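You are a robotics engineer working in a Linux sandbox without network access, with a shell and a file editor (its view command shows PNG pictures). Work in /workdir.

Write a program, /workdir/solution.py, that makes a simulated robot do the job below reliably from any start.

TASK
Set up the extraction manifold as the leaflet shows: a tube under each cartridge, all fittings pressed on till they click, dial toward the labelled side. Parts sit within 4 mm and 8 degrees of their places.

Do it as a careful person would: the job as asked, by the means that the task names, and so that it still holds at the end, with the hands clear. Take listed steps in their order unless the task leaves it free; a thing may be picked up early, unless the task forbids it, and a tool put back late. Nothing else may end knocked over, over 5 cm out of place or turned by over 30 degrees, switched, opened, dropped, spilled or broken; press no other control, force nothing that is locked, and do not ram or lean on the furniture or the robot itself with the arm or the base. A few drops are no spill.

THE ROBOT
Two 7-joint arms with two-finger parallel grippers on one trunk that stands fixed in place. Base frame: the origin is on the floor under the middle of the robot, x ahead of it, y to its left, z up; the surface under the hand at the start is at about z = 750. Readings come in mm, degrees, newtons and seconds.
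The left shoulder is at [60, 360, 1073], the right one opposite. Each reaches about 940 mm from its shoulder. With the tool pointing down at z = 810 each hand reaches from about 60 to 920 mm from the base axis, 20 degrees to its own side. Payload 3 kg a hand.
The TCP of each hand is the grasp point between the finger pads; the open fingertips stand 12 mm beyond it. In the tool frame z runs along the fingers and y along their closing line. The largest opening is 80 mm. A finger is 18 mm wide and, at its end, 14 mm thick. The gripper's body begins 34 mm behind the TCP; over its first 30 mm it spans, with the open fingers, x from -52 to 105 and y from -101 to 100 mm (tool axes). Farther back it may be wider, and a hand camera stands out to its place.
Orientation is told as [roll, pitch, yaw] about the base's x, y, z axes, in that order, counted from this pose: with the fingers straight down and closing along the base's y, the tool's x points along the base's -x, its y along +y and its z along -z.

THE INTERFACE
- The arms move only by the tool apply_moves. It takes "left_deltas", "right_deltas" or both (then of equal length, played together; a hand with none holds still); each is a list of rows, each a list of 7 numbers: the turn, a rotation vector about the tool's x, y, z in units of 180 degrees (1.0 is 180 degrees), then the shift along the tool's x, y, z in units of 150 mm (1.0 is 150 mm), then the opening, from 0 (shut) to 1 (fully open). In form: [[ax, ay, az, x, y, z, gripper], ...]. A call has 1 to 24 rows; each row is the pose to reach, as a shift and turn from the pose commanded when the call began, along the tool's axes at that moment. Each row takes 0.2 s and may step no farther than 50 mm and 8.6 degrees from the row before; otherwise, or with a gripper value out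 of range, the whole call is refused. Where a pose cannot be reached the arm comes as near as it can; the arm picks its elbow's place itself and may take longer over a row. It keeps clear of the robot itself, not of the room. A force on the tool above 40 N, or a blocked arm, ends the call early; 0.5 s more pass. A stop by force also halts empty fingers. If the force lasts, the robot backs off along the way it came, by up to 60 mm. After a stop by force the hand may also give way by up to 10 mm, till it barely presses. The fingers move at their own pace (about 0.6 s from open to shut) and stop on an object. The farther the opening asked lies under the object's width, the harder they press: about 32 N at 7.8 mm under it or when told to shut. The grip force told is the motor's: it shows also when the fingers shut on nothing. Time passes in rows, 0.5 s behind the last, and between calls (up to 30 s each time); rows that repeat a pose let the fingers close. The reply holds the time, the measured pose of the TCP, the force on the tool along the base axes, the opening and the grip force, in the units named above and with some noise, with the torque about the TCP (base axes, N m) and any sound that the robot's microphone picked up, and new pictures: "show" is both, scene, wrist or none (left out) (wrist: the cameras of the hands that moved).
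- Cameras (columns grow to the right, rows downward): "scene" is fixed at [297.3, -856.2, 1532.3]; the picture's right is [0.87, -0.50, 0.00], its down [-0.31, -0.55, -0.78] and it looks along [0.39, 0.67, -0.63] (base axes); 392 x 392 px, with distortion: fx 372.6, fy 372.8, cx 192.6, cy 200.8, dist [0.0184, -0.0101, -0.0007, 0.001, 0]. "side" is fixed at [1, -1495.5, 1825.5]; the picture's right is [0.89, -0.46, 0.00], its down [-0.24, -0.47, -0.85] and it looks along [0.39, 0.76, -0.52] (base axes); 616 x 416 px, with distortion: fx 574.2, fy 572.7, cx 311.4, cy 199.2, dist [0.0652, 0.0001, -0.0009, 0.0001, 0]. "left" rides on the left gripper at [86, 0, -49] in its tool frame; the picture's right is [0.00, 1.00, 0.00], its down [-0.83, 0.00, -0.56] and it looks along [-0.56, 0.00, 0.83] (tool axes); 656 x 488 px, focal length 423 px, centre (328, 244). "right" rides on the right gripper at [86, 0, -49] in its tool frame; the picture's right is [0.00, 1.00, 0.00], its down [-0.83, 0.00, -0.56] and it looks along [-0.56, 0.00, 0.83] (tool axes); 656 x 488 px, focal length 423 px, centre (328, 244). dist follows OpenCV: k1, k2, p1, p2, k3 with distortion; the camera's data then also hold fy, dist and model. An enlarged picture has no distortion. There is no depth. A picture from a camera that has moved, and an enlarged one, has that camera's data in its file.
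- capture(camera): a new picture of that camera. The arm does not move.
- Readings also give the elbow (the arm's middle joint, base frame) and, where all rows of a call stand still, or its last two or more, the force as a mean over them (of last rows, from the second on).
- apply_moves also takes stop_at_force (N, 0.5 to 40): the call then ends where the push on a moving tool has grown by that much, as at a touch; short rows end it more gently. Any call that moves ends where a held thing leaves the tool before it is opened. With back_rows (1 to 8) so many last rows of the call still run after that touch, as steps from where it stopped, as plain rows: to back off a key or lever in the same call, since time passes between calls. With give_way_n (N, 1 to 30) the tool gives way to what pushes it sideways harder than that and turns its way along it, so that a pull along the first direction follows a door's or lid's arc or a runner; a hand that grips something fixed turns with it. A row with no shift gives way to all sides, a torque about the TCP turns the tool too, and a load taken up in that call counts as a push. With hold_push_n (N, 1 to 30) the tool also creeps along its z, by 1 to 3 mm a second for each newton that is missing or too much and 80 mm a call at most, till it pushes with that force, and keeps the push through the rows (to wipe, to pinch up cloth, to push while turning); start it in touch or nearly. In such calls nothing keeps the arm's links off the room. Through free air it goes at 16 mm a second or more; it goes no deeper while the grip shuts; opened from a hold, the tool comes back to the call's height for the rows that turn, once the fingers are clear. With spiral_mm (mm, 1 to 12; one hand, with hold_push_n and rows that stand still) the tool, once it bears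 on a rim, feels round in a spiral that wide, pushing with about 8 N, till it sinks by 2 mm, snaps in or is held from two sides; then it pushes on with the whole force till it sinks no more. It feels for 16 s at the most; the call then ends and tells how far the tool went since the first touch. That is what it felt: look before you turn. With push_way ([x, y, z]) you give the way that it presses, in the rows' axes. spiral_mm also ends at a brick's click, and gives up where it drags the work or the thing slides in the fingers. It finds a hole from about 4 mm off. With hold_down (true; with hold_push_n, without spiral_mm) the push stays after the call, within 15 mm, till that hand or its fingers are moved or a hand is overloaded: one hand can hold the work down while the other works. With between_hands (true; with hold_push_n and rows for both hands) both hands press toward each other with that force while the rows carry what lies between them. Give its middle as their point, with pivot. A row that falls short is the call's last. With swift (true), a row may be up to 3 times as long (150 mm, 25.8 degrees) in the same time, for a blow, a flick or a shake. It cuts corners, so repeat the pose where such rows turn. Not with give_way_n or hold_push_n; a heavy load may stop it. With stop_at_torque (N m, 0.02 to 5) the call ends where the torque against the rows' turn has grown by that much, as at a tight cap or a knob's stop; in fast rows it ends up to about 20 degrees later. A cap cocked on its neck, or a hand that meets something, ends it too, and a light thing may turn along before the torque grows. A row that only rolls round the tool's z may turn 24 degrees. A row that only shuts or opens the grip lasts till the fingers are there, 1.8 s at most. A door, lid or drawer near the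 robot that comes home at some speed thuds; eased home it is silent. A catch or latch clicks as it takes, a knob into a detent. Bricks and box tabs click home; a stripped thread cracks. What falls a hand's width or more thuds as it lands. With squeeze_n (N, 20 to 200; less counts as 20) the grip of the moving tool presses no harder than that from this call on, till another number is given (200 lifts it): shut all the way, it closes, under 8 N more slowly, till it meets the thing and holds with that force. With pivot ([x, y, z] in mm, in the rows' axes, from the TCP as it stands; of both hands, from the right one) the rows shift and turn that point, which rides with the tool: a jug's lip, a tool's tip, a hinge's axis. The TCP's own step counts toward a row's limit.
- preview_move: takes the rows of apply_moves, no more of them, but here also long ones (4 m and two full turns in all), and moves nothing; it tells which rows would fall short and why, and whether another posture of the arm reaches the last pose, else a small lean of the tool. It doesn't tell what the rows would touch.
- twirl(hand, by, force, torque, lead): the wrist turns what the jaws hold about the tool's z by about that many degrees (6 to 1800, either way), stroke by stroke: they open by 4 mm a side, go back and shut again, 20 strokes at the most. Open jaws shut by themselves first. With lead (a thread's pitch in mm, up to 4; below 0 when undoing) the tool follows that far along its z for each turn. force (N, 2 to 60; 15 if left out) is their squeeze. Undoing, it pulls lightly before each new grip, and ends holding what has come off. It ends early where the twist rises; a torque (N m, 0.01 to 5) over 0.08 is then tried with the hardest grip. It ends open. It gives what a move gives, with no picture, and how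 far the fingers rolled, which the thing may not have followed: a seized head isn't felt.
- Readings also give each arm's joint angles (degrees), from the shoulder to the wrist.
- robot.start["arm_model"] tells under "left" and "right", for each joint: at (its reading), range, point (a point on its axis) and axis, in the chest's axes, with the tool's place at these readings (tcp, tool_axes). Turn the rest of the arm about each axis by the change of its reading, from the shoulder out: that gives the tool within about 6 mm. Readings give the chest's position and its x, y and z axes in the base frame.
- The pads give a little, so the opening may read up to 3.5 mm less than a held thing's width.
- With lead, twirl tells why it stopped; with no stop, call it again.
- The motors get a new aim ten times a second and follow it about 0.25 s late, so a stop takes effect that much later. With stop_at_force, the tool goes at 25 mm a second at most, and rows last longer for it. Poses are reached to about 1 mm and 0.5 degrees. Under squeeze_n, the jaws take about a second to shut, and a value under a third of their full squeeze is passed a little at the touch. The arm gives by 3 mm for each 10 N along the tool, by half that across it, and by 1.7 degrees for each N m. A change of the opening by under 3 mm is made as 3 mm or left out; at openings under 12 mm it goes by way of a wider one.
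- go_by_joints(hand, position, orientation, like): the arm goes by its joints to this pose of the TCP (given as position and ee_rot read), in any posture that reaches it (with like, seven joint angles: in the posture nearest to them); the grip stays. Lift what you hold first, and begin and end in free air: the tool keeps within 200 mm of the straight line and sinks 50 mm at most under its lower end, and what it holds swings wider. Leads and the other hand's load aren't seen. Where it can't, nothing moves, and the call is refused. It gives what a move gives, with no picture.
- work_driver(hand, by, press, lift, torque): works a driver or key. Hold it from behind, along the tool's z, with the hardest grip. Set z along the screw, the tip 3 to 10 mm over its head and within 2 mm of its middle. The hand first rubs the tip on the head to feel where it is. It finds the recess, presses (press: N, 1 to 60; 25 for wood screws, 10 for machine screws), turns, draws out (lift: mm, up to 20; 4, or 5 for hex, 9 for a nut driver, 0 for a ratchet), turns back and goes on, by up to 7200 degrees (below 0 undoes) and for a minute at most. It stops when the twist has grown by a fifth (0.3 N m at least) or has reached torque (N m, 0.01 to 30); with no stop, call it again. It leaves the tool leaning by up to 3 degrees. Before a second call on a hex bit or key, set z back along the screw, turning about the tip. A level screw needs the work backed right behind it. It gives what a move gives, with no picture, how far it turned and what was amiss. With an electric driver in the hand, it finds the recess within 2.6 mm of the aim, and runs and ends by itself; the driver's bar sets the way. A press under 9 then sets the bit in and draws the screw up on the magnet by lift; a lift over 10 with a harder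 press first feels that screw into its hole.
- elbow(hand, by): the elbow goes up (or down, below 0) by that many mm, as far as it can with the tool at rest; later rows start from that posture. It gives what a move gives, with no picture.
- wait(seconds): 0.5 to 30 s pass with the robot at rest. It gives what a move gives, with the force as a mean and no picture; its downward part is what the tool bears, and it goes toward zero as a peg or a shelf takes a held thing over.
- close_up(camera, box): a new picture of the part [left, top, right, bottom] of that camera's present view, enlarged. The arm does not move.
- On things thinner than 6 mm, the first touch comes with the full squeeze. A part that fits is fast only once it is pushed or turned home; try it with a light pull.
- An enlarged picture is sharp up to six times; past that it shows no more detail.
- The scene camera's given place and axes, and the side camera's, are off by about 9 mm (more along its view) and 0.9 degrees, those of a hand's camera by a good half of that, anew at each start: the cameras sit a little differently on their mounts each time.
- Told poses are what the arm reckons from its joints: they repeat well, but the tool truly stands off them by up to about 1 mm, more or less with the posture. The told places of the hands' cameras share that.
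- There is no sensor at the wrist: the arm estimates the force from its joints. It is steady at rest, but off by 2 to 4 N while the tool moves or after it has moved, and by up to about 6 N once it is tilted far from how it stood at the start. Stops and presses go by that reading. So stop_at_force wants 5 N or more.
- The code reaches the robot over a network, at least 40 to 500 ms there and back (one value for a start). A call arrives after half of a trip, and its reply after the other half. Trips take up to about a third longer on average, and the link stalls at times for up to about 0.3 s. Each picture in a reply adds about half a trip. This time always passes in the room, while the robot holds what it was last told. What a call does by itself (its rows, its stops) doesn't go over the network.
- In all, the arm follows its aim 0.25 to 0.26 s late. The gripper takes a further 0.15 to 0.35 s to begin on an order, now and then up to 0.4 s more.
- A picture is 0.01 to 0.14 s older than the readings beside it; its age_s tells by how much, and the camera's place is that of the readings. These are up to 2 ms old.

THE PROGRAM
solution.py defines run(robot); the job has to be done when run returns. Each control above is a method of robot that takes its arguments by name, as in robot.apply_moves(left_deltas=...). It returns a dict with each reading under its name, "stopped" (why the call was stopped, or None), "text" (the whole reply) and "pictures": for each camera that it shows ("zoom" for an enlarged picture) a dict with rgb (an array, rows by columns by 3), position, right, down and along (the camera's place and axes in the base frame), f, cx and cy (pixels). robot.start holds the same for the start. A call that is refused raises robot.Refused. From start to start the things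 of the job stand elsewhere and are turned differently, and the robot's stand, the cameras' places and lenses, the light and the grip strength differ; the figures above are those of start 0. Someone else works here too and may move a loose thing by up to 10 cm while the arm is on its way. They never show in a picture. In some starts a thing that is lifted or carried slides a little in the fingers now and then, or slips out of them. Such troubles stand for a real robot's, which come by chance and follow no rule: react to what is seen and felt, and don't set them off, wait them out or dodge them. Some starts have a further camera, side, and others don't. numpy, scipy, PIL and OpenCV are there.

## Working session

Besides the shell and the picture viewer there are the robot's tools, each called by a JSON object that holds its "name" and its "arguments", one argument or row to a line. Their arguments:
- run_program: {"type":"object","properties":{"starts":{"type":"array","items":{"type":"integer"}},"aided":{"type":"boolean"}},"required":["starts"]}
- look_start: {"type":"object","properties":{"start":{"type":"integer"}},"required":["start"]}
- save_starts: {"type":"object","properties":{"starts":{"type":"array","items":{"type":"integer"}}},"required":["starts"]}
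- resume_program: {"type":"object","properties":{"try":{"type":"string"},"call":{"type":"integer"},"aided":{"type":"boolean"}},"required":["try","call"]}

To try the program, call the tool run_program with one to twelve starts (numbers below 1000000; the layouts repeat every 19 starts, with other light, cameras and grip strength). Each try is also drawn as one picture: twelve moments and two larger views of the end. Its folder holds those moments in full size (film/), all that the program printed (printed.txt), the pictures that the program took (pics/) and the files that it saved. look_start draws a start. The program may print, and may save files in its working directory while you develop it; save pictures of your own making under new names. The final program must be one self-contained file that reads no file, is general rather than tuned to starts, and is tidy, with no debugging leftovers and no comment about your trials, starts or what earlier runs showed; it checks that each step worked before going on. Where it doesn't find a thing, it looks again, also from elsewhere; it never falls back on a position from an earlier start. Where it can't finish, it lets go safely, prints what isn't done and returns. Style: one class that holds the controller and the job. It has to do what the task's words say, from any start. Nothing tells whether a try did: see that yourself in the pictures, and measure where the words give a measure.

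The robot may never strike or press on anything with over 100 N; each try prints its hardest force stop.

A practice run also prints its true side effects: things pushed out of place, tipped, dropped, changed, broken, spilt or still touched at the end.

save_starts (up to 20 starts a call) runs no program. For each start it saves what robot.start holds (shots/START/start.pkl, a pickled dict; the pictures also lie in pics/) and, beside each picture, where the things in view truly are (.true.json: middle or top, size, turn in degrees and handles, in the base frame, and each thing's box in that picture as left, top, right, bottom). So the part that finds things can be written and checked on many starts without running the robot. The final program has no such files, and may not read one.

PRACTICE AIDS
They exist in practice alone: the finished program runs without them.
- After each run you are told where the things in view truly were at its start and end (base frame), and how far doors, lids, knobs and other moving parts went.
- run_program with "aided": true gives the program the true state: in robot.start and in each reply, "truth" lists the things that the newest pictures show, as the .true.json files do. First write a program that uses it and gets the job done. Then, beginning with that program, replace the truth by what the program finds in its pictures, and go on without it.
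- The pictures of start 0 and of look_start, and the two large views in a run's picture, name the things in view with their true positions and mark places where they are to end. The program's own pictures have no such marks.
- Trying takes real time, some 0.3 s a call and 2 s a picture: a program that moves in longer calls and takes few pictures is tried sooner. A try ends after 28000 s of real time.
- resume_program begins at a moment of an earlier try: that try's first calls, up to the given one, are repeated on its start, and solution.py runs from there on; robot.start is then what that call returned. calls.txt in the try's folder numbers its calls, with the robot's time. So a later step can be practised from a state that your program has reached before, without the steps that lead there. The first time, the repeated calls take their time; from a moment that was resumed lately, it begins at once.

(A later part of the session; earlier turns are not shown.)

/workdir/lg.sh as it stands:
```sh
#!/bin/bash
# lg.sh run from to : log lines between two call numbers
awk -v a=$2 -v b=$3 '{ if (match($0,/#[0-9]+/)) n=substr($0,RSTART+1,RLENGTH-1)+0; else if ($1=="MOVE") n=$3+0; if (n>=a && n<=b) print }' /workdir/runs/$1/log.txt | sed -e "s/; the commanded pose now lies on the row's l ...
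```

```bash
cd /workdir && cat src/d_class.py
```

```text
# ---------------------------------------------------------------- the job

# Where the cameras look from and at, left hand and right hand together.
OVERVIEWS = ((((380, 150, 1170), (600, 150)), ((380, -420, 1170), (620, -420))),
             (((520, 400, 1110), (590, 130)), ((520, -190, 1110), (600, -450))),
             (((560, 110, 1130), (600, 110)), ((560, -310, 1130), (600, -310))),
             (((520, -60, 1110), (590, 160)), ((500, -600, 1110), (590, -330))),
             (((400, 90, 1000), (540, 90)), ((390, -280, 1000), (560, -280))))
PARKING = {'left': frame(250, 660, 1100) @ DOWN, 'right': frame(250, -680, 1100) @ DOWN}

MOST_MOVES, MOST_SETBACKS = 40, 7  # for one step
SWING_ROOM = 140  # how far over the tallest thing the TCP stays in a long swing by the joints
EDGE = -140  # where the bench ends in front of the rack
DEEPEST = 150  # how far behind the rack's first row the tank may stand, to leave the hand room before the leaflet
REACH = 738  # how far from its shoulder a hand can hold the gauge, clear of the cartridges

NEEDED = {'tube': 5, 'cartridge': 5, 'stopcock': 5, 'plug': 1, 'gauge': 1}
STANDING = {'rack': [frame(z=BENCH, yaw=yaw) for yaw in range(-30, 31, 3)],
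            'tank': [frame(z=BENCH, yaw=yaw) for yaw in range(-45, 46, 3)],
            'lid': [frame(z=BENCH + 4, yaw=yaw) for yaw in range(0, 360, 6)],
            'carrier': [frame(z=BENCH + 4, yaw=yaw) for yaw in range(-90, 90, 10)]}
LYING = {'stopcock': [frame(z=6, pitch=90) @ frame(yaw=spin) for spin in (102, -102)],
         'cartridge': [frame(z=7.25, pitch=87.55)], 'plug': [frame(z=6, pitch=90)], 'tube': [frame(z=8, pitch=90)],
         'gauge': [frame(z=9, pitch=90) @ frame(yaw=spin) for spin in (0, 180)]}

# How far a fit may shift a thing (x, y, z) and turn it (about x, y, z), and the shares of its edges that it must meet.
UPRIGHT = np.array([20, 20, 0.2, 0.05, 0.05, 10])
SEATED = np.array([2, 2, 1.5, 1, 1, 20])
LOOSE = np.array([10, 10, 1, 3, 3, 20])
FLAT = np.array([10, 10, 0.2, 1.5, 1.5, 20])
IN_JAWS = np.array([0.4, 0.3, 1.5, 0.5, 2, 3])
SLID = np.array([5, 0.3, 5, 0.5, 15, 10])
NEAR_MOUTH = np.array([2, 2, 0.5, 0.05, 0.05, 0.3])
OFF_MOUTH = np.array([4, 4, 2, 0.05, 0.05, 0.3])
LABEL_BELOW = np.array([2, 0.1, 0.1, 0.05, 0.05, 0.3])
IN_ROW = np.array([0.05, 2, 3, 0.3, 0.05, 0.05])
ASKEW = np.array([10, 10, 6, 8, 8, 15])
ROLL = 6  # of the gauge's round case between the pads
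FAINT, SEEN, CLEAR, SURE, FIRM = 0.2, 0.3, 0.42, 0.48, 0.62

# The leaflet's steps: what goes on or into what, its seat there, and how far under the mouth that seat lies.
# A number stands for the thing that was placed in that step.
STEPS = [('carrier', 'tank', frame(z=8), 114),
         *(('tube', 'carrier', frame(y=y, z=4), 59) for y in PLACES[:5]),
         ('lid', 'tank', frame(z=113), 9),
         *(('stopcock', 'lid', frame(y=y, z=20), 8) for y in PLACES[:5]),
         ('plug', 'lid', frame(y=PLACES[5], z=20), 8),
         *(('cartridge', step, frame(z=29), 8) for step in range(7, 12)),
         ('gauge', 'lid', frame(37, z=21), 10)]
FITTINGS = ('stopcock', 'plug', 'cartridge', 'gauge')
RACK_DEPTH = {'stopcock': 8, 'plug': 8, 'cartridge': 29.5, 'tube': 40, 'gauge': 10}


def kind_of(name):
    return name.rstrip(' 0123456789')


class ManifoldJob:
    """Drives the robot, keeps track of where things are, and builds up the manifold."""

    def __init__(self, robot):
        self.robot, self.state = robot, robot.start
        self.arms = {hand: self.read_arm(robot.start['arm_model'][hand]) for hand in HANDS}
        self.opening = dict.fromkeys(HANDS, 80.0)
        self.mount = dict.fromkeys(HANDS, frame())
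        self.white = {}
        self.things = {}  # name: (what holds it, its pose there)
        self.placed = {}  # step: name
        self.working = 'right'
        self.surveys = 0
        self.spent = []  # tool poses that are better not tried again
        self.doubted = []  # poses at which a close look showed nothing
        self.attempt = self.taken_at = self.in_trouble = self.clicked = None

    # ---- what is where

    def read_arm(self, model):
        chest, tool = frame(*self.state['chest position']), frame(*model['tcp'])
        chest[:3, :3], tool[:3, :3] = (Rotation.from_matrix(np.transpose(axes)).as_matrix()
                                       for axes in (self.state['chest axes'], model['tool_axes']))
        low, high = np.transpose(model['range']) + [[4], [-4]]
        low[3] = 45  # an elbow any straighter gains no reach
        point = np.array(model['point'])
        shoulder, other_shoulder = carry(chest, [point[0], point[0] * (1, -1, 1)])[:, :2]
        return SimpleNamespace(chest=chest, tool=tool, point=point, axis=unit(np.array(model['axis'])),
                               at=np.array(model['at']), low=low, high=high,
                               shoulder=shoulder, other_shoulder=other_shoulder)

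    def joints(self, hand):
        return np.array(self.state[hand + '_joint angles'], float)

    def pose(self, name):
        if name is None:
            return frame()
        if name in HANDS:
            return frame(*self.state[name + '_position'], *self.state[name + '_ee_rot'][::-1]) @ DOWN
        holder, pose = self.things[name]
        return self.pose(holder) @ pose

    def note(self, name, pose, holder=None):
        self.things[name] = holder, inv(self.pose(holder)) @ pose

    def base(self, name):
        """The lowest thing of the stack that a thing is part of."""
        holder = self.things[name][0]
        return self.base(holder) if holder in self.things else name

    def shift(self, name, pose):
        """Notes that a thing has moved, and its whole stack with it."""
        base = self.base(name)
        self.note(base, pose @ inv(self.pose(name)) @ self.pose(base))

    def next_step(self):
        """The number of the first step that isn't done, and that step with its host's name."""
        number = min(set(range(len(STEPS))) - set(self.placed))
        kind, host, seat, depth = STEPS[number]
        return number, (kind, self.placed.get(host, host), seat, depth)

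    def held_by(self, holder):
        return [name for name, (other, _) in self.things.items() if other == holder]

    def shapes(self, without=()):
        return [solid for name in self.things if name not in without
                for solid in moved(self.pose(name), SHAPES[kind_of(name)])]

    def obstacles(self, without=()):
        keep_out = moved(self.pose('rack') if 'rack' in self.things else frame(500, z=BENCH), KEEP_OUT)
        return stack(self.shapes([*without, *self.held_by(self.working)]) + keep_out)

    # ---- moving

    def after(self, reply):
        """Takes in the reply to a move; tells why it stopped, if it did."""
        self.state = reply
        if 'left the tool' in (reply['stopped'] or ''):
            raise RuntimeError('a thing has slipped out of the jaws')
        return reply['stopped']

    def play(self, paths, **options):
        """Takes each hand through its tool poses; tells why it stopped, if it did."""
        starts = {hand: self.pose(hand) for hand in paths}
        length = max(map(len, paths.values()))
        for first in range(0, length, 24):
            rows = {}
            for hand, path in paths.items():
                part = [path[min(k, len(path) - 1)] for k in range(first, min(first + 24, length))]
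                steps = [untwist(inv(starts[hand]) @ pose) for pose in part]
                rows[hand + '_deltas'] = [np.r_[step[3:] / 180, step[:3] / 150, self.opening[hand] / 80].tolist()
                                          for step in steps]
                starts[hand] = part[-1]
            if self.after(self.robot.apply_moves(**rows, **options)):
                break
        return self.state['stopped']

    def move(self, hand, goal, pace=30, **options):
        return self.play({hand: glide([self.pose(hand), goal], pace, 6)}, **options)

    def set_jaws(self, hand, opening):
        self.opening[hand] = opening
        self.play({hand: [self.pose(hand)]})
        return self.state[hand + '_opening']

    def swing(self, hand, posture, halvings=3):
        """Goes to a posture by the joints, in shorter legs where that is refused; tells why it stopped, if it did."""
        goal = chain(self.arms[hand], posture[None])[2][0]
        yaw, pitch, roll = Rotation.from_matrix((goal @ DOWN)[:3, :3]).as_euler('ZYX', degrees=True)
        try:
            return self.after(self.robot.go_by_joints(hand=hand, position=goal[:3, 3].tolist(),
                                                      orientation=[roll, pitch, yaw], like=posture.tolist()))
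        except self.robot.Refused as refusal:
            if not halvings:
                return str(refusal)
            halfway = (self.joints(hand) + posture) / 2
            return self.swing(hand, halfway, halvings - 1) or self.swing(hand, posture, halvings - 1)

    def body(self, hand):
        """Balls that cover the hand and what it holds, in the tool frame."""
        loads = [cover(moved(self.things[name][1], SHAPES[kind_of(name)]), 12) for name in self.held_by(hand)]
        return loads + hand_balls(round(max(self.opening[hand], self.state[hand + '_opening'])))

    def column(self, hand, tool, posture, heights):
        """The tool pose at each height, drawn toward the shoulder as far as the reach asks, and its postures."""
        arm, pulls = self.arms[hand], (0, 15, 30, 50, 80, 120, -40, -80)
        inward = unit(arm.shoulder - tool[:2, 3])
        tools = np.array([frame(*inward * np.clip(pull, -rise, rise), rise) @ tool
                          for rise in np.maximum(0, heights - tool[2, 3]) for pull in pulls])
        joints, reached = nearest_postures(arm, tools, [posture] * len(tools))
        reached = reached.reshape(len(heights), len(pulls))
        chosen = np.maximum.accumulate((reached.argmax(1) + len(pulls) * np.arange(len(heights))) * reached.any(1))
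        return tools[chosen], joints[chosen]

    def way(self, hand, start, goal, posture, lowest, margin):
        """Tool poses up from the start, across as low as is clear, and down to the goal; also the postures across."""
        def clear(corners):
            places, axes, tools = chain(arm, filled_in(arm, corners))
            return all(room_at(*each, body, solids, margin) >= margin for each in zip(tools, places, axes))

        arm, body, solids = self.arms[hand], self.body(hand), self.obstacles()
        heights = np.arange(min(start[2, 3], goal[2, 3]), 1230, 15)
        ups, firsts = self.column(hand, start, self.joints(hand), heights)
        downs, lasts = self.column(hand, goal, posture, heights)
        for k in np.flatnonzero(heights >= lowest):
            corners = straight_legs(arm, firsts[k], lasts[k]) if self.held_by(hand) else np.array([firsts[k], lasts[k]])
            if clear(corners):
                break
        if self.held_by(hand):
            self.keep_from_edge(arm, corners, firsts[:k + 1], lasts[:k + 1], clear)
        across = chain(arm, filled_in(arm, corners))[2]
        up = [start, *ups[ups[:, 2, 3] < across[0, 2, 3] + 3][:k + 1]]
        down = [goal, *downs[downs[:, 2, 3] < across[-1, 2, 3] + 3][:k + 1]]
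        return up, [up[-1], *across[1:-1], down[-1]], down[::-1], corners

    def keep_from_edge(self, arm, corners, firsts, lasts, clear):
        """Moves the corners of a load's way down and in, so that the load would not bounce off the bench if it fell."""
        def risk(postures):
            x, _, z = carry(inv(self.pose('rack')), chain(arm, postures)[2][:, :3, 3]).T
            return np.where(x < 10, z / np.maximum(x - EDGE, 20), np.inf)

        shifts = np.array([frame(x, 0, z) for x in range(0, 100, 30) for z in range(-150, 31, 15)])
        for k in [*range(1, len(corners) - 1), 0, len(corners) - 1] * 2:
            if 0 < k < len(corners) - 1:
                tools = shifts @ chain(arm, corners[k:k + 1])[2]
                options, reached = nearest_postures(arm, tools, [corners[k]] * len(tools))
                options = options[reached]
            else:
                options = lasts if k else firsts
            risks = risk(np.vstack([options, corners[k]]))
            for option in np.argsort(risks)[:(risks < risks[-1] - 0.05).sum() * np.isfinite(risks[-1])]:
                if clear(np.vstack([corners[:k][-1:], options[option], corners[k + 1:k + 2]])):
                    corners[k] = options[option]
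                    break

    def travel(self, hand, goal, lift=0):
        """Goes straight up by `lift`, then over everything to the goal; by the joints where the forearm has to twist.

        A load is carried low, straight and gently. An empty hand goes by its joints in one long swing, high up.
        """
        (posture,), _ = postures(self.arms[hand], goal[None])
        tops = [pose[2, 3] + np.abs(pose[2, :3]) @ half for *_, pose, half in self.shapes()]
        pace, high = (0.6, 0) if self.held_by(hand) else (1, min(max(tops, default=np.inf) + SWING_ROOM, 1200))
        for by_joints in (False, True):
            now = self.pose(hand)
            lowest, margin = (high, 24) if by_joints else (0, 18)
            up, across, down, corners = self.way(hand, raised(now, lift), goal, posture, lowest, margin)
            rise = (glide([now, up[0]], 30, 6) if lift else []) + glide(up, 60 * pace, 12)
            if by_joints:
                stop = self.play({hand: rise}, swift=True)
                for corner in corners[1:]:
                    stop = stop or self.swing(hand, corner)
                stop = stop or self.play({hand: glide([self.pose(hand), *down[1:]], 60 * pace, 12)}, swift=True)
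            elif np.all(np.ptp(corners[:, [2, 4]], axis=0) < (25, 35)):
                rows = rise + [up[-1]] + glide(across, 80 * pace ** 1.5, 16 * pace) + [down[0]] + glide(down, 45, 12)
                stop, lift = self.play({hand: rows}, swift=True), 0
            else:
                continue
            if stop:
                raise RuntimeError(f'the {hand} arm was stopped on its way: {stop}')
            if np.all(np.less(gap(self.pose(hand), goal), (8, 3))):
                return
        raise RuntimeError(f'the {hand} arm does not get there')

    def park(self, hand):
        if gap(self.pose(hand), PARKING[hand])[0] > 20:
            self.travel(hand, PARKING[hand])

    # ---- seeing

    def look(self, hand, points=None):
        """A picture from the hand's camera; with points, enlarged to the part that holds them."""
        if points is None:
            picture = self.robot.capture(camera=hand)['pictures'][hand]
        else:
            whole = SimpleNamespace(pose=self.pose(hand) @ CAMERA @ self.mount[hand], focal=422.9, centre=SIZE / 2)
            pixels = np.clip(project(whole, points), 0, SIZE)
            half = SIZE / 2 * np.clip(((np.ptp(pixels, axis=0) + 44) / SIZE).max(), 1 / 6, 1)
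            middle = np.clip((pixels.min(0) + pixels.max(0)) / 2, half, SIZE - half)
            part = np.r_[middle - half, middle + half].tolist()
            picture = self.robot.close_up(camera=hand, box=part)['pictures']['zoom']
        told = frame(*picture['position'])
        told[:3, :3] = Rotation.from_matrix(np.c_[picture['right'], picture['down'], picture['along']]).as_matrix()
        rgb = np.ascontiguousarray(picture['rgb'])
        white = self.white.setdefault(hand, np.median(rgb.reshape(-1, 3), 0) + 1)
        return SimpleNamespace(rgb=rgb, image=balanced(rgb, white), told=told, pose=told @ self.mount[hand],
                               focal=picture['f'], centre=np.array([picture['cx'], picture['cy']]) - 0.5,
                               hand=moved(self.pose(hand), hand_shape(self.state[hand + '_opening'])))

    def overview(self):
        """Both hands go round the bench, by another way each time; gives each one's views."""
        views, aside = {hand: [] for hand in HANDS}, (0, (0, 50, 20), (-30, -50, 20))[self.surveys % 3]
        for stations in OVERVIEWS[:-1] if self.placed else OVERVIEWS:
            self.play({hand: glide([self.pose(hand), looking(np.add(eye, aside), (*target, BENCH))], 90, 20)
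                       for hand, (eye, target) in zip(HANDS, stations)}, swift=True)
            for hand in HANDS:
                views[hand].append(self.look(hand))
        return views
```

```bash
cd /workdir && export OMP_NUM_THREADS=1 && cat src/a_shapes.py | sed -n 95,229p; sed -n 1,200p src/c_arm.py | grep -n "def lying_grips" -A 45
```

```text
def hole(colour, radius, x, y, z):
    return rod(colour, radius, (z - 1, z + 0.05), frame(x, y))


def moved(pose, shape):
    return [(colour, is_rod, pose @ place, half) for colour, is_rod, place, half in shape]


SHELVES = (13, 33.5, 44)  # the heights of the rack's steps
RACK_SEATS = {'stopcock': [frame(0, 42 * k, 5) for k in range(6)],
              'cartridge': [frame(68, 42 * k, 4) for k in range(1, 6)],
              'tube': [frame(134.3, 42 * k, 4) for k in range(1, 6)],
              'gauge': [frame(134.3, 2, 34)]}
RACK_SEATS['plug'] = RACK_SEATS['stopcock']

# The first solid of a shape is the mark by which it is spotted.
SHAPES = {
    'stopcock': [rod('blue', 5.8, (8, 36.8)), rod('white', 1.9, (0.3, 8)),
                 rod('white', 4.2, (-9, 7), frame(z=17, pitch=90)),
                 box('white', (-14, -9.2), (-1.7, 1.7), (9.2, 24.8))],
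    'plug': [rod('red', 6, (8, 25.6)), rod('red', 1.9, (0.3, 8))],
    'cartridge': [rod('green', 7.7, (39, 69)), rod('white', 7.7, (11, 39)), rod('white', 7.7, (69, 75)),
                  rod('white', 10.5, (75, 76.5)), rod('white', 1.9, (0.3, 11)), hole('dark', 6.5, 0, 0, 76.5)],
    'tube': [rod('amber', 7.75, (5, 81)), rod('white', 7.9, (81, 89.2)), rod('amber', 7.75, (89.2, 99.3)),
             rod('amber', 5, (0, 5))],
    'gauge': [rod('brass', 4, (0, 25)), rod('brass', 7, (10, 17.5)), rod('brass', 4.5, (17.5, 25)),
              rod('dark', 20.9, (-8.8, 8.8), frame(z=45, pitch=90)),
              rod('white', 18.9, (-9, -8), frame(z=45, pitch=90))],
    'carrier': [box('blue', (-10.5, 10.5), (-6.7, 6.7), (64, 101.2)),
                box('white', (-17, 17), (-94.7, 94.7), (58.5, 63.2)),
                box('white', (-39.5, 39.5), (-96.7, 96.7), (10, 11.2)),
                box('glass', (-39.5, 39.5), (-97, 97), (0, 10))],
    'lid': [box('blue', (-15.2, 15.2), (-8.2, 8.2), (19, 41)), box('white', (-50, 50), (-107.4, 107.4), (9.8, 17.3)),
            box('white', (-41, 41), (-98, 98), (0, 9.8)), rod('brass', 8.8, (18, 30.5), frame(37)),
            *(rod('dark', 5.9, (18.2, 27.4), frame(y=y)) for y in PLACES)],
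    'tank': [box('blue', (-47.6, -47.5), (-40, 40), (11.6, 30.4)),
             rod('brass', 6.7, (104.9, 111), frame(z=30, roll=-90)),
             rod('brass', 3.7, (111, 126.6), frame(z=30, roll=-90)),
             *(box('glass', x, (-105, 105), (0, 122)) for x in ((-47.5, -42.5), (42.5, 47.5))),
             *(box('glass', (-47.5, 47.5), y, (0, 122)) for y in ((-105, -100), (100, 105)))],
    'rack': [box('grey', (-27, 33), (-19.5, 231), (0, 13)), box('grey', (33, 98), (-19.5, 231), (0, 33.5)),
             box('grey', (98, 170), (-19.5, 231), (0, 44)),
             *(hole('dark', 2.4, *seat[:2, 3], 13) for seat in RACK_SEATS['stopcock']),
             *(hole('dark', 9, *seat[:2, 3], 33.5) for seat in RACK_SEATS['cartridge']),
             *(hole('dark', 9, *seat[:2, 3], 44) for seat in RACK_SEATS['tube'])],
}
SHAPES['filled rack'] = [rod(colour, 7.75, z, seat) for seat in RACK_SEATS['tube'] for colour, z in
                         (('amber', (40, 81)), ('white', (81, 89)), ('amber', (89, 99.5)))] + SHAPES['rack']
PIVOTS = {'gauge': frame(z=45, pitch=90)}  # the axis of its round case

# Behind the rack stand the leaflet and other people's things: the arms keep out of there.
KEEP_OUT = [box('glass', (0, 600), (-1500, 1500), (0, 700), frame(224, pitch=16))]


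def hand_shape(opening):
    """The gripper and its camera in the tool frame; the pads come first."""
    fingers = [box(colour, (-x, x), sorted(side * (opening / 2 + np.array(y))), z)
               for colour, x, y, z in (('dark', 9, (0, 14), (-6.5, 12)), ('grey', 10, (3, 20), (-20, -6.5)),
                                       ('grey', 10.5, (9, 25), (-34, -20))) for side in (-1, 1)]
    return fingers + [box('white', (-20, 20), (-95, 95), (-42, -34)), box('white', (-28, 28), (-101, 101), (-110, -42)),
                      box('white', (-52, -28), (-18, 18), (-83, -49)),
                      box('dark', (0, 66), (-8, 8), (-5.5, 5.5), frame(26, 0, -91, pitch=-22)),
                      box('dark', (-12, 12), (-12, 12), (-25, -1), CAMERA)]


def stack(shape):
    colour, is_rod, pose, half = map(np.array, zip(*shape))
    return SimpleNamespace(colour=colour, is_rod=is_rod, turn=pose[:, :3, :3], middle=pose[:, :3, 3], half=half)


def skin(shape, step):
    """Points all over the surface of a shape."""
    points = []
    for _, is_rod, pose, half in shape:
        grid = np.array(list(itertools.product(*(np.linspace(-h, h, int(np.ceil(2 * h / step)) + 1) for h in half))))
        grid = grid[(np.abs(grid) > half - 1e-6).any(1)]
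        if is_rod:
            grid[:, :2] *= np.minimum(1, half[0] / (norm(grid[:, :2], axis=1, keepdims=True) + 1e-9))
        points.append(carry(pose, grid))
    return np.vstack(points)


def cover(shape, step, radius=0):
    """Balls (x, y, z, radius) on the surface of a shape."""
    points = skin(shape, step)
    return np.c_[points, np.full(len(points), radius)]


@functools.lru_cache(maxsize=None)
def hand_balls(opening):
    """Groups of balls that cover the hand. Those of the pads are hollow: they may come a little nearer to things."""
    shape = hand_shape(opening)
    wrist = np.array([[0, 0, -125, 52], [0, 0, -165, 52], [0, 0, -210, 55], [0, 0, -250, 45], [0, -58, -132, 32.0]])
    return [cover(shape[:2], 5, -2), cover(shape[2:6], 7.5), cover(shape[-2:], 6), cover(shape[6:-2], 9), wrist]


def room_around(pose, balls, solids, most):
    """The least distance from the balls to the solids and (but for hollow balls) to the bench, told up to `most`."""
    points, radii = carry(pose, balls[:, :3]), balls[:, 3]
    room = min(most, (points[:, 2] - radii).min() - BENCH) if radii[0] >= 0 else most
    extent = np.einsum('mij,mj->mi', np.abs(solids.turn), solids.half) + most + radii.max()
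    nearby = (solids.middle + extent > points.min(0)) & (solids.middle - extent < points.max(0))
    for k in np.flatnonzero(nearby.all(1)):
        local = (points - solids.middle[k]) @ solids.turn[k]
        beyond = np.abs(local) - solids.half[k]
        if solids.is_rod[k]:
            beyond = np.c_[np.hypot(local[:, 0], local[:, 1]) - solids.half[k, 0], beyond[:, 2]]
        outside = np.maximum(beyond, 0)
        distance = np.sqrt(np.einsum('ni,ni->n', outside, outside))
        room = min(room, (np.where(distance > 0, distance, -1) - radii).min())
        if room < 0:
            break
    return room


def cast(solids, eye, points):
    """For the rays from the eye through the points: the first solid met and how far off it is."""
    rays, away = unit(points - eye), eye - solids.middle
    close = (away ** 2 - solids.half ** 2).sum(1) < (rays @ away.T) ** 2
    ray, solid = np.nonzero(close & (solids.colour != NAMES.index('glass')))
    origin, half = np.einsum('mji,mj->im', solids.turn, away)[:, solid], solids.half[solid].T
    way = np.einsum('pji,pj->ip', solids.turn[solid], rays[ray]) + 1e-12
    ends = (-half - origin) / way, (half - origin) / way
    near, far = np.minimum(*ends), np.maximum(*ends)
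    a, b = (way[:2] ** 2).sum(0), (origin[:2] * way[:2]).sum(0)
    square = b * b - a * ((origin[:2] ** 2).sum(0) - half[0] ** 2)
    root = np.sign(square) * np.sqrt(np.abs(square))
    enter = np.maximum(near[2], np.where(solids.is_rod[solid], (-b - root) / a, near[:2].max(0)))
    leave = np.minimum(far[2], np.where(solids.is_rod[solid], (-b + root) / a, far[:2].min(0)))
    depth = np.full(close.shape, np.inf)
    depth[ray, solid] = np.where((enter < leave) & (enter > 0), enter, np.inf)
    return np.where(depth.min(1) < np.inf, depth.argmin(1), -1), depth.min(1)

155:def lying_grips(kind, pose, to_stand):
156-    """To stand a thing up, the hand leans halfway toward its top; to shift it, any grip will do."""
157-    width, _, along, length = GRIP[kind]
158-
159-    def tool(place, yaw, tilt):
160-        x, y, z = carry(pose, (0, 0, place))
161-        height = max(z - 5.2, BENCH + 0.8) + pad_depth(tilt)
162-        return inv(pose) @ frame(x, y, height, heading(pose[:3, 2]) + yaw, tilt) @ DOWN
163-
164-    if to_stand:
165-        return [grip(tool(along, 0, tilt), width, abs(tilt - 51) / 50) for tilt in (51, 52.5, 46, 40)]
166-    if kind == 'gauge':  # by its round case, from any side
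167-        sides = [grip(tool(along, yaw, tilt), width, abs(tilt) / 80)
168-                 for yaw in range(0, 360, 10) for tilt in (0, -12, 12, -24, 24, 36)]
169-    else:
170-        middle = along if kind == 'stopcock' else SHAPES[kind][0][2][2, 3]
171-        sides = [grip(tool(middle + shift, yaw + skew, tilt), width, abs(tilt) / 80 + abs(shift) / 20,
172-                      skew, tool(middle + shift, yaw, tilt))
173-                 for shift in ((-4, -20, -34) if length > 70 else (0, 3)) for yaw in (0, 180)
174-                 for tilt in (0, -20, 20, 40) for skew in (0, -20, 20, -40, 40)]
175-    if kind in JUTTING:
176-        part = stack(moved(pose, SHAPES[kind][JUTTING[kind]]))
177-        sides = [way for way in sides if room_around(pose @ way.take, hand_balls(width + 7)[0], part, 3) > 2.9]
178-    ends = [grip(tool(length / 2, yaw, tilt) @ frame(aside), length, 1.5 + abs(tilt) / 80 + abs(aside) / 10)
179-            for yaw in (-90, 90) for tilt in (0, -20, 20) for aside in (0, -5, 5) if length < 60 and tilt * aside == 0]
180-    return sides + ends
181-
182-
183-def strokes(kind, pose):
184-    """Straight pushes with a stick on a lying thing: where they begin, their way, and where its middle may end."""
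185-    length, body = GRIP[kind][3], carry(pose, skin(SHAPES[kind], 3))
186-    middle = carry(pose, (0, 0, length / 2))
187-    level = BENCH + max((height for height in SHELVES if BENCH + height < body[:, 2].min() + 5), default=0)
188-    for yaw, aside in itertools.product(range(0, 360, 15), np.array([0, -0.1, 0.1, -0.25, 0.25, -0.4, 0.4]) * length):
189-        line = frame(*middle[:2], level + 2.5, yaw) @ frame(y=aside)
190-        ahead, beside, _ = carry(inv(line), body).T
191-        if np.abs(beside).min() < 2:
192-            behind = ahead[np.abs(beside) < 11].min() - 12
193-            way = line[:3, 0] * (ahead[np.abs(beside) < 2].min() - behind + 30)
194-            yield frame(*carry(line, (behind, 0, 0))), way, middle + line[:3, 0] * 38 / (1 + (5 * aside / length) ** 2)
195-
196-
```

```bash
cd /workdir && export OMP_NUM_THREADS=1 && for r in 019_start102 022_start113 027_start149 028_start167 028_start173; do echo == $r; grep -E "^(TROUBLE|DONE|FAILED)|^MOVE.*gauge" runs/$r/log.txt | cut -c1-150 | tail -8; done; cat t21.py; cat q4.py
```

```text
== 019_start102
TROUBLE step 15 call 400 the cartridge does not go in
MOVE call 494 t906 step 18: gauge 1 right -1/8>-1/8 to lid [37.  0. 21.] cost 0.8 
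TROUBLE step 18 call 500 the right arm was stopped on its way: stopped in row 6 (right hand): the held thing left the tool; the command
TROUBLE step 18 call 517 no gauge can be reached
TROUBLE step 18 call 531 no gauge is to be seen
TROUBLE step 18 call 547 no gauge can be reached
TROUBLE step 18 call 565 no gauge can be reached
FAILED step 18 KeyboardInterrupt('too many') 
== 022_start113
TROUBLE step 0 call 47 the cartridge is not where it should be
MOVE call 215 t344 step 6: gauge 1 left -1/-16>-60/-16 to rack [134.3   2.   34. ] cost 3.9 
TROUBLE step 6 call 224 the left arm was stopped on its way: stopped in row 6 (left hand): the held thing left the tool; the commanded
TROUBLE step 9 call 313 the stopcock is not where it should be
TROUBLE step 10 call 376 the stopcock is not where it should be
TROUBLE step 11 call 442 the left arm was stopped on its way: stopped (left hand): the held thing left the tool; the commanded pose is 
TROUBLE step 11 call 459 no stopcock is to be seen
FAILED step 11 KeyboardInterrupt('too many') 
== 027_start149
TROUBLE step 18 call 596 no gauge can be reached
TROUBLE step 18 call 612 no gauge can be reached
TROUBLE step 18 call 628 no gauge can be reached
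TROUBLE step 18 call 646 no gauge can be reached
TROUBLE step 18 call 664 no gauge can be reached
TROUBLE step 18 call 682 no gauge can be reached
TROUBLE step 18 call 700 no gauge can be reached
FAILED gave up step 18 t1277
== 028_start167
TROUBLE step 10 call 324 a thing has slipped out of the jaws
MOVE call 586 t1168 step 18: gauge 1 left -2/8r-15>-8/8r-15 to lid [37.  0. 21.] cost 1.8 
TROUBLE step 18 call 592 a thing has slipped out of the jaws
MOVE call 607 t1211 step 18: gauge 1 left -71/-0>-100/0 to rack [-72.1  -9.7   9. ] cost 1.5 
MOVE call 620 t1236 step 18: gauge 1 right 130/51>-44/-39 to rack [134.3   2.   34. ] cost 1.1 
MOVE call 646 t1291 step 18: gauge 1 right 135/15>-6/16 to lid [37.  0. 21.] cost 1.1 
DONE t1340
== 028_start173
TROUBLE step 0 call 33 the plug is not where it should be
MOVE call 550 t1018 step 18: gauge 1 right -0/8>-2/8 to lid [37.  0. 21.] cost 0.8 
TROUBLE step 18 call 556 a thing has slipped out of the jaws
MOVE call 574 t1061 step 18: gauge 1 right -0/0>-30/13r3 to rack [-75.8 -11.8   9. ] cost 1.2 
MOVE call 584 t1082 step 18: gauge 1 right 110/51>0/-39 to rack [134.3   2.   34. ] cost 0.8 
MOVE call 605 t1114 step 18: gauge 1 right -176/15r16>3/15r16 to lid [37.  0. 21.] cost 1.5 
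DONE t1162
exec(open('/workdir/dev/off.py').read())
def tl(T):
    y,p,r=Rotation.from_matrix((T@DOWN)[:3,:3]).as_euler('ZYX',degrees=True); return '%.0f/%.0f'%(y,p)+('r%.0f'%r if abs(r)>8 else '')
def dry(job,verbose):
    out=[]; rng=np.random.default_rng(0)
    while len(job.placed)<len(STEPS) and len(out)<70:
        step=len(job.placed)
        kind,host,seat,depth=STEPS[step]
        host=job.placed.get(host,host)
        try: m=job.plan((kind,host,seat,depth))
        except RuntimeError as e:
            if job.held_by(job.working): out.append('FAIL held '+str(e)); break
            left=[n for n in job.things if kind_of(n)==kind and n not in job.placed.values()]
            out.append('FAIL '+str(e)+' '+show(inv(job.pose('rack'))@job.pose(left[0]))[:42])
            job.things[left[0]]=(host,seat); job.placed[step]=left[0]; continue
        a=job.pose(m.name)@m.grip.take; b=job.pose(m.host)@m.seat@m.grip.held; job.working=m.hand; tag=''
        if m.way.any():
            n=m.act.args[0]; job.things[m.name]=(m.hand,inv(m.grip.held)); job.spent.append(b)
            y,p,r=Rotation.from_matrix((b@DOWN)[:3,:3]).as_euler('ZYX',degrees=True)
            job.state=dict(job.state); job.state[m.hand+'_position']=raised(b,100)[:3,3]; job.state[m.hand+'_ee_rot']=[r,p,y]; job.state[m.hand+'_opening']=m.grip.width-1
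            p=job.pose(n); o=min(strokes(kind_of(n),p),key=lambda e:norm(e[0][:3,3]-(job.pose('rack')@m.seat)[:3,3])+norm(e[1]-m.way))[2]
            job.note(n,frame(*(o-carry(p,(0,0,GRIP[kind_of(n)][3]/2)))[:2])@p); tag=' PUSH %s %.0f,%.0f'%(n[:2],*m.way[:2])
        elif m.name=='tank': tag=' DRAW %.0f'%gap(job.pose('tank'),job.pose('rack')@m.seat)[0]; job.note('tank',job.pose('rack')@m.seat); job.drawn=True
        elif not m.depth: job.note(m.name,job.pose('rack')@m.seat)
        else: job.things[m.name]=(m.host,m.seat)
        fin=m.host!='rack'
        if fin: job.placed[step]=m.name
        out.append('%s%s %s %s>%s%s %.1f%s'%(m.name[:2],m.name[-1] if m.name[-1].isdigit() else '',m.hand[0].upper(),tl(a),tl(b),'' if fin else ' @%.0f,%.0f'%tuple(m.seat[:2,3]),m.cost,tag))
    return len(out),' | '.join(out if verbose else [o for o in out if any(k in o for k in('FAIL','PUSH','DRAW','ga1')) or float(o.split()[-1])>4])
if __name__=='__main__':
  for s in map(int,sys.argv[1:]):
    job=ManifoldJob(SimpleNamespace(start=pickle.load(open(f'dev/sv{s}.pkl','rb'))[1])); job.things=pickle.load(open(f'dev/th{s}.pkl','rb'))
    t0=time.time(); r=dry(job,len(sys.argv)<3)
    print(s,'rack %.0f,%.0f'%tuple(job.pose('rack')[:2,3]),'t %.0f'%(time.time()-t0),*r,flush=True)
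import sys; A=sys.argv[1:]; sys.argv=['x']
exec(open('t21.py').read().split("if __name__")[0])
for s in map(int,A[0].split(',')):
  rng=np.random.default_rng(s)
  for rep in range(int(A[1])):
    job=mk(s); body=cover(SHAPES['tank'],10,-1)
    for _ in range(200):
        a=rng.uniform(0,2*np.pi); d=rng.uniform(50,100); p=frame(d*np.cos(a),d*np.sin(a))@job.pose('tank')
        if room_around(p,body,stack(job.shapes(['tank'])),10)>=10: break
    job.note('tank',p); t0=time.time()
    try: n,o=dry(job,False)
    except Exception as e: n,o=0,'CRASH '+repr(e)
    print(s,'d %.0f,%.0f'%(d*np.cos(a),d*np.sin(a)),'t%.0f'%(time.time()-t0),n,' | '.join(x for x in o.split(' | ') if any(k in x for k in ('FAIL','DRAW','CRASH')))[:200],flush=True)
```

```bash
cd /workdir && W=170 ./lg.sh 031_start211 262 275 | tail -12;  W=170 ./lg.sh 031_start211 360 560 | grep -v " sw p" | head -120
```

```text
 fit v270 stopcock 0.80 d[-0.6 -0.3 0.2] r[-0.2 0.4 -1.4]
 fit v270 lid 0.86 d[0.5 0.2 0.1] r[ 0. -0. 0.1]
 #271 t466 r n2 p[ 672.5 -210.8 933.6] F[ 0.3 -0.9 -0.3] o10.9 g33 
 fit v272 stopcock 0.51 d[ 0.9 -0.1 -1.3] r[-0.6 -0.7 18. ]
 fit v272 stopcock 0.86 d[ 3. -2.6 -0.1] r[-18.8 -10.6 10.2]
 fit v272 stopcock 0.87 d[-0. -0.4 -0. ] r[-2.5 -1. -1.5]
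MOVE call 272 t466 step 9: stopcock 3 right 120/-0>110/-24 to lid [ 0. 25. 20.] cost 1.1 
 #273 t468 r n3 sw p[ 672.8 -210.8 936.9] F[-0.3 -1.4 -1.6] o0.0 g26 stopped in row 1: the held thing left the tool 
TROUBLE step 9 call 273 a thing has slipped out of the jaws
 #274 t469 r n1 p[ 673. -210.8 936.7] F[-0.2 -1.1 -1.7] o0.0 g25 
 #275 t471 r n5 sw p[ 672.8 -210.8 1072. ] F[-1.6 0.7 -2.8] o0.0 g26 
 joints [-54.2 -32.8 -4.4 146. -2.6 66.6 -57. ] asked [-54.8 -32.8 -4. 146. -2.3 66.7 -57.2]
 #360 t620 l go_by n0 p[547.7 35.5 832. ] F[-0.7 -0.4 -1.6] o10.3 g33 
 joints [ 78.4 37.1 -39. 123.7 26.6 12.6 42. ] asked [ 79.2 37.6 -39.7 123.4 27.8 13. 41.2]
 #361 t622 l go_by n0 p[564.7 11.3 837.5] F[0.5 1.5 0. ] o10.3 g33 
 joints [ 79.3 39.4 -36.3 130.7 15.7 -14.9 27.5] asked [ 80.3 39.7 -39. 131.1 7.2 -14.5 35.6]
 #362 t624 l go_by n0 p[552. -14.3 842.8] F[-1.8 -0.6 -0.3] o10.3 g34 
 fit v364 stopcock 0.51 d[ 0.3 -0.2 -1.2] r[-0.2 0.8 1.6]
 fit v364 stopcock 0.61 d[-3.8 0.6 0.9] r[0.3 3.6 3. ]
 fit v364 stopcock 0.62 d[-0.8 0.2 0.2] r[-0. 0.3 0.2]
MOVE call 364 t624 step 10: stopcock 2 left -12/-39>-1/-43 to rack [0. 0. 5.] cost 1.1 
 fit v366 stopcock 0.57 d[-0.1 0.1 0.2] r[ 0. -0.1 1.5]
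 fit v366 stopcock 0.56 d[-1.2 0.1 2.9] r[ 0.2 -8.5 1.6]
 fit v366 stopcock 0.52 d[-0.6 -0. -0.2] r[ 0. 2.4 -0. ]
 fit v366 rack 0.58 d[-0.9 -0.7 -0.2] r[-0. 0. -0.]
 #367 t631 l n5 p[551.6 -17.1 802.2] F[-0.5 0.7 0.8] o10.3 g33 
 fit v368 stopcock 0.51 d[ 0.4 0.8 -0.1] r[ 1.1 -0.4 -3.4]
 fit v368 stopcock 0.52 d[6.5 0.4 2. ] r[ 1.1 -1.4 -9.3]
 fit v368 stopcock 0.45 d[-0.7 -0. 0.1] r[-0.3 0.3 -0.1]
 fit v368 rack 0.58 d[-0.9 -0.6 -0.3] r[ 0. -0. -0.1]
 #369 t633 l n3 p[553.1 -16.8 800.5] F[-0.2 1.3 13.7] o10.3 g33 {'T': [0.21, -0.47, -0.18]}
 #370 t634 l n1 p[553.1 -17. 800.6] F[-1.3 1.2 5.1] o10.3 g33 {'T': [0.22, -0.39, -0.21]}
 #371 t651 l n4 {'hold_push_n': 8, 'spiral_mm': 4} p[554.3 -15.9 799.5] F[-1. 1.1 6.1] o10.3 g33 {'the left tool went since the first touch': [1.1, 1.4, -1.1], 'T': [0.15
 #372 t652 l n1 p[554.3 -16. 799.5] F[-1.9 0.9 4.7] o10.3 g33 {'T': [0.18, -0.37, -0.06]}
 #373 t653 l n1 p[554.4 -16.1 799.4] F[-1.9 1.3 16. ] o10.3 g33 {'T': [0.17, -0.49, -0.08]}
 #374 t654 l n1 p[554.4 -16.1 799.5] F[-0.6 -0.6 4.5] o10.3 g33 {'T': [0.1, -0.44, -0.1]}
 #375 t671 l n4 {'hold_push_n': 8, 'spiral_mm': 4} p[552.7 -16.1 799.4] F[ 2.7 -2.7 8.5] o10.3 g33 {'the left tool went since the first touch': [-1.6, -0.3, -0.2], 'T': [
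 #376 t672 l n1 p[552.6 -14.9 799.4] F[ 1.5 -1.9 3.8] o10.3 g33 
 #377 t673 l n1 p[552.7 -14.9 799.3] F[-0.5 1.3 15.3] o10.3 g33 {'T': [0.3, -0.23, -0.26]}
 #378 t674 l n1 p[551.5 -16.6 806.3] F[ 0.2 -0.4 -0.5] o10.3 g33 
TROUBLE step 10 call 378 the stopcock does not go in
 #379 t675 l n1 p[551.7 -16.8 806.9] F[ 0.6 -0.4 -0.8] o10.3 g33 
 fit v381 stopcock 0.47 d[-1.1 -0.6 1.9] r[-1. -0.6 3.8]
 fit v381 stopcock 0.52 d[-3.4 -0.7 4.5] r[-1.2 1.3 3.2]
 fit v381 stopcock 0.47 d[-1.1 -0.1 0. ] r[-0.2 2. 0.3]
 fit v381 rack 0.54 d[-0.9 -0.9 -0.2] r[-0. 0. -0.]
 #382 t680 l n5 p[553. 24.6 801.1] F[-0.9 -1. 0.1] o10.3 g34 
 fit v383 stopcock 0.55 d[-0.5 0.3 0.5] r[ 0.7 0.2 -0.8]
 fit v383 stopcock 0.58 d[-1.3 0.5 2.7] r[ 1.3 0.1 -1.2]
 fit v383 stopcock 0.54 d[-1.1 -0.1 0. ] r[-0.3 1.6 -0.2]
 fit v383 rack 0.58 d[-0.9 -0.9 -0.3] r[-0. 0. -0.1]
 #384 t683 l n3 p[554.2 24.7 799.3] F[-4. 3.1 15.1] o10.3 g32 {'T': [0.03, -0.5, -0.27]}
 #385 t684 l n1 p[554.4 24.5 799.3] F[-2.8 1.1 6.5] o10.3 g33 {'T': [-0.02, -0.45, -0.27]}
 #386 t701 l n4 {'hold_push_n': 8, 'spiral_mm': 4} p[555.1 24.2 799.2] F[1.1 0.7 7.8] o10.3 g33 {'the left tool went since the first touch': [0.4, -0.5, -0.2], 'T': [0.23
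 #387 t702 l n1 p[553.5 23.4 799.1] F[-1. 0.3 3.3] o10.3 g33 
 #388 t703 l n2 {F12} p[553.6 23.5 798.9] F[-0.8 -0.9 1.4] o10.3 g33 stopped in row 2: FORCE 
 #389 t704 l n1 p[553.6 23. 798.9] F[-1. -0.2 12. ] o10.3 g33 {'T': [0.1, -0.36, -0.12]}
 #390 t705 l n1 p[553.6 23.1 798.9] F[ 0.2 -1.2 5.1] o10.3 g33 {'T': [0.09, -0.37, -0.12]}
 #391 t722 l n4 {'hold_push_n': 8, 'spiral_mm': 4} p[552.2 22.6 798.8] F[-0.6 -1.5 8.8] o10.3 g34 {'the left tool went since the first touch': [-1.5, -0.4, -0.3], 'T': [0
 #392 t723 l n1 p[551.4 23.5 799. ] F[-1. -1.9 1.9] o10.3 g33 
 #393 t724 l n2 {F12} p[551.6 23.4 798.9] F[-2. -1.1 1.9] o10.3 g34 stopped in row 2: FORCE 
 #394 t725 l n1 p[551.8 23.4 799. ] F[-1.5 -1.1 11.3] o10.3 g33 {'T': [0.26, -0.43, -0.15]}
 #395 t726 l n1 p[553.3 25.9 805.6] F[-1.8 -1.7 -1.9] o10.3 g33 
TROUBLE step 10 call 395 the stopcock does not go in
 #396 t727 l n1 p[553.3 25.7 805.7] F[-1.9 -1.8 -2.1] o10.3 g33 
 joints [ 72.7 32.1 -38.5 131.4 19. 9.6 26.3] asked [ 73.6 32.4 -39.1 131.4 20.4 9.9 25.3]
 #398 t730 l go_by n0 p[564.4 85.4 833.9] F[-0.4 -1.1 -1.2] o10.3 g33 
 joints [ 50.4 22.5 -24.3 132.1 11.7 26.4 22.3] asked [ 51.6 22.8 -25.4 132. 13.3 26.4 20.6]
 #399 t732 l go_by n0 p[544.5 144.5 832.8] F[ 0.4 -0.2 -0.4] o10.3 g33 
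 joints [ 27. 24.9 -9.9 125.6 11.1 40.3 11.3] asked [ 28.1 24.9 -10.9 125.6 11.6 40.2 11. ]
 #400 t733 l go_by n0 p[555.6 204.6 815.2] F[-0.5 -0.5 0. ] o10.3 g34 
 joints [ 11.1 9.2 0.6 137.1 4.9 53.2 8.2] asked [ 11.2 9.2 0.4 137. 4.8 53.5 8.1]
 #401 t735 l go_by n0 p[476.9 263.6 873.6] F[-1. -1. -0.8] o10.3 g33 
 #403 t741 l n21 {F6} p[476.7 264.9 779.9] F[-0.3 0.7 -0.6] o10.3 g33 stopped in row 18: FORCE 
 #404 t742 l n1 p[476.4 263.9 780. ] F[-0.2 0.7 -0.1] o33.4 g0 
 #405 t744 l n4 p[477.1 264.4 825. ] F[-0.3 -0.7 -2. ] o33.4 g0 
 found {'tube': 5, 'cartridge': 5, 'stopcock': 4, 'plug': 1, 'gauge': 1, 'rack': 1, 'tank': 1, 'lid': 1, 'carrier': 1}
MOVE call 419 t766 step 10: stopcock 2 right -175/51>-16/-39 to rack [0. 0. 5.] cost 1.9 
 joints [-52. -36.3 -5. 148.5 -3.3 67.7 -54.9] asked [-53.4 -36.1 -3.8 148.4 -2.4 67.7 -55.5]
 #421 t773 l go_by n0 p[ 249.4 659.8 1100.4] F[ 0.8 -1.2 -0.6] o79.6 g0 
 joints [ 62.5 18.6 5.7 102.7 -64.9 51.6 -77.8] asked [ 65.8 18.5 1.9 102.9 -63.7 50.8 -78.3]
 #424 t780 r go_by n0 p[ 411.1 247.4 1073.5] F[-2.6 -0.2 0.2] o21.4 g0 
 fit v426 stopcock 0.78 d[ 0.2 -1. -0. ] r[-2.8 -0.1 -0.8]
 #427 t784 r n3 p[439. 249.8 780.4] F[-0.1 0.1 0.3] o21.4 g0 
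 #428 t786 r n5 {F10} p[457.6 250.6 765.8] F[-1. 1.7 -0.1] o21.4 g0 
 #429 t787 r n1 p[457.4 250.8 766. ] F[-1.2 1.3 -0.3] o10.8 g34 
 joints [ 59.8 48.8 -9.8 87.8 -56.6 35.3 -49.4] asked [ 60.3 49. -10.4 87.5 -56.2 35.4 -49.2]
 #431 t790 r go_by n0 p[566.1 197.9 831.7] F[-2.1 2.4 -1.7] o10.8 g33 
 joints [ 68. 45.3 -20.8 97. -39.4 33.6 -23.2] asked [ 67.7 45.2 -20.5 97. -39.7 33.5 -23.1]
 #432 t792 r go_by n0 p[554.9 145.9 827.3] F[-1.9 1.4 -0.8] o10.8 g33 
 joints [ 77. 43.1 -32.1 107.9 -27.1 27.3 8.4] asked [ 77.9 43.5 -33. 107.9 -25.5 27.3 7.4]
 #433 t793 r go_by n0 p[543.9 93.7 822.4] F[-2.1 1.6 0.3] o10.8 g33 
 joints [ 86. 45. -45. 116.1 -10.2 18.6 35.8] asked [ 86.5 45.3 -45.4 116.2 -9.1 18.5 35.3]
 #434 t795 r go_by n0 p[562.8 41.2 832.8] F[ 0.2 0.4 -1.9] o10.8 g33 
 joints [ 98.8 49.3 -55.8 128.3 12.3 7.2 63.4] asked [ 98.3 48.9 -55.6 128.4 10.6 6.9 64.6]
 #435 t796 r go_by n0 p[550.9 -11. 843.9] F[-2. 1.4 -1.4] o10.8 g33 
 fit v437 stopcock 0.74 d[-0.1 -0.2 0.6] r[-0.5 -0.3 3.6]
 fit v437 rack 0.54 d[ 0.7 -0.9 0.2] r[ 0. -0. -0.]
 #438 t800 r n5 p[552. -11.1 802. ] F[-2.9 -1.4 0.5] o10.8 g33 
 fit v439 stopcock 0.80 d[ 0.2 -0.3 -0. ] r[-0.3 -0.2 0.9]
 fit v439 rack 0.51 d[ 0.7 -0.9 0.3] r[ 0. -0. -0.]
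 #440 t801 r n3 p[552.3 -11.5 794.4] F[-2.8 0.3 -0.9] o10.7 g33 
 #441 t802 r n1 p[552.6 -11.4 791.4] F[-2.4 -0.3 4.3] o10.8 g33 {'T': [0.0, -0.17, -0.1]}
 #442 t803 r n1 p[552.6 -11.4 791.5] F[-2.2 -0.2 2.1] o10.7 g34 
 #443 t804 r n1 p[552.7 -11.5 790.2] F[-1.5 1. -0.5] o33.8 g0 
 #444 t806 r n4 p[552.4 -12.4 835.8] F[-0.8 0.9 -1.7] o33.8 g0 
 fit v445 stopcock 0.88 d[ 0.5 -0.7 1.4] r[-0.1 -0.1 -2. ]
MOVE call 445 t806 step 10: stopcock 2 right 12/-0>133/0 to lid [ 0. -25. 20.] cost 0.3 
 joints [ 34.4 10.9 0.2 106. -0.2 63. 22.1] asked [ 34.6 10.9 -0. 106. -0.1 63.1 22.3]
 #447 t813 r go_by n0 p[ 561.2 -14.6 1060.9] F[-3.4 -0.9 -2.4] o21.8 g0 
 fit v449 stopcock 0.84 d[-0. -0.1 0.8] r[ 0.1 0.1 -0.7]
 #450 t816 r n3 p[560.9 -14.9 819.5] F[-1.5 0.7 -1.7] o21.8 g0 
 #451 t818 r n5 {F10} p[561. -14.9 794.3] F[-1.6 1.2 0.4] o21.8 g0 
 #452 t820 r n1 p[561.1 -14.9 794.2] F[-1.6 1.9 0. ] o11.2 g33 
 fit v455 stopcock 0.77 d[-0.4 0.2 1. ] r[0.4 0.4 0.8]
 fit v455 lid 0.89 d[-0.7 0.5 0.3] r[ 0. -0. -0.]
 #456 t829 r n2 p[ 671.3 -260.2 933.6] F[-2.2 -2.1 -1.3] o11.2 g33 
 fit v457 stopcock 0.87 d[-0. 0.2 -0.4] r[0.3 0.2 0.6]
 fit v457 lid 0.91 d[-0.6 0.4 0.4] r[ 0. -0. -0.]
 #458 t835 r n24 {F24} p[ 672.1 -260.8 921.3] F[-1.9 -1.3 -0.7] o11.2 g33 stopped in row 22: FORCE {'heard': 'snap'}
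 #459 t836 r n1 p[ 670.6 -260.4 921.5] F[-1.8 -0.7 -0.5] o34.2 g0 
 #460 t837 r n4 p[ 671.3 -260.2 966.2] F[-1.5 -2. -1.9] o34.2 g0 
 fit v461 stopcock 0.82 d[-0.8 -0.4 0.5] r[-0.2 0.3 -1.1]
TROUBLE step 11 call 461 no stopcock is to be seen
 joints [-52.3 -36.1 -4.7 148.4 -3.1 67.7 -54.8] asked [-53.4 -36.1 -3.8 148.4 -2.4 67.7 -55.5]
 #476 t863 l go_by n0 p[ 250. 660.5 1099.9] F[-2.1 -1.9 0.6] o79.6 g0 
 found {'tube': 5, 'cartridge': 5, 'stopcock': 4, 'plug': 1, 'gauge': 1, 'rack': 1, 'tank': 1, 'lid': 1, 'carrier': 1}
TROUBLE step 11 call 477 no stopcock is to be seen
 joints [-54.6 -32.8 -4.4 146. -2.3 66.8 -57.4] asked [-54.8 -32.8 -4. 146. -2.3 66.7 -57.2]
 #479 t867 r go_by n0 p[ 249. -680.4 1100.4] F[-0.9 0.7 -0.7] o80.0 g0 
 joints [-52.4 -36.3 -4.6 148.6 -3. 67.5 -55. ] asked [-53.4 -36.1 -3.8 148.4 -2.4 67.7 -55.5]
 #494 t891 l go_by n0 p[ 250. 659.9 1099.7] F[ 0.8 -0.4 -0.2] o79.6 g0 
```

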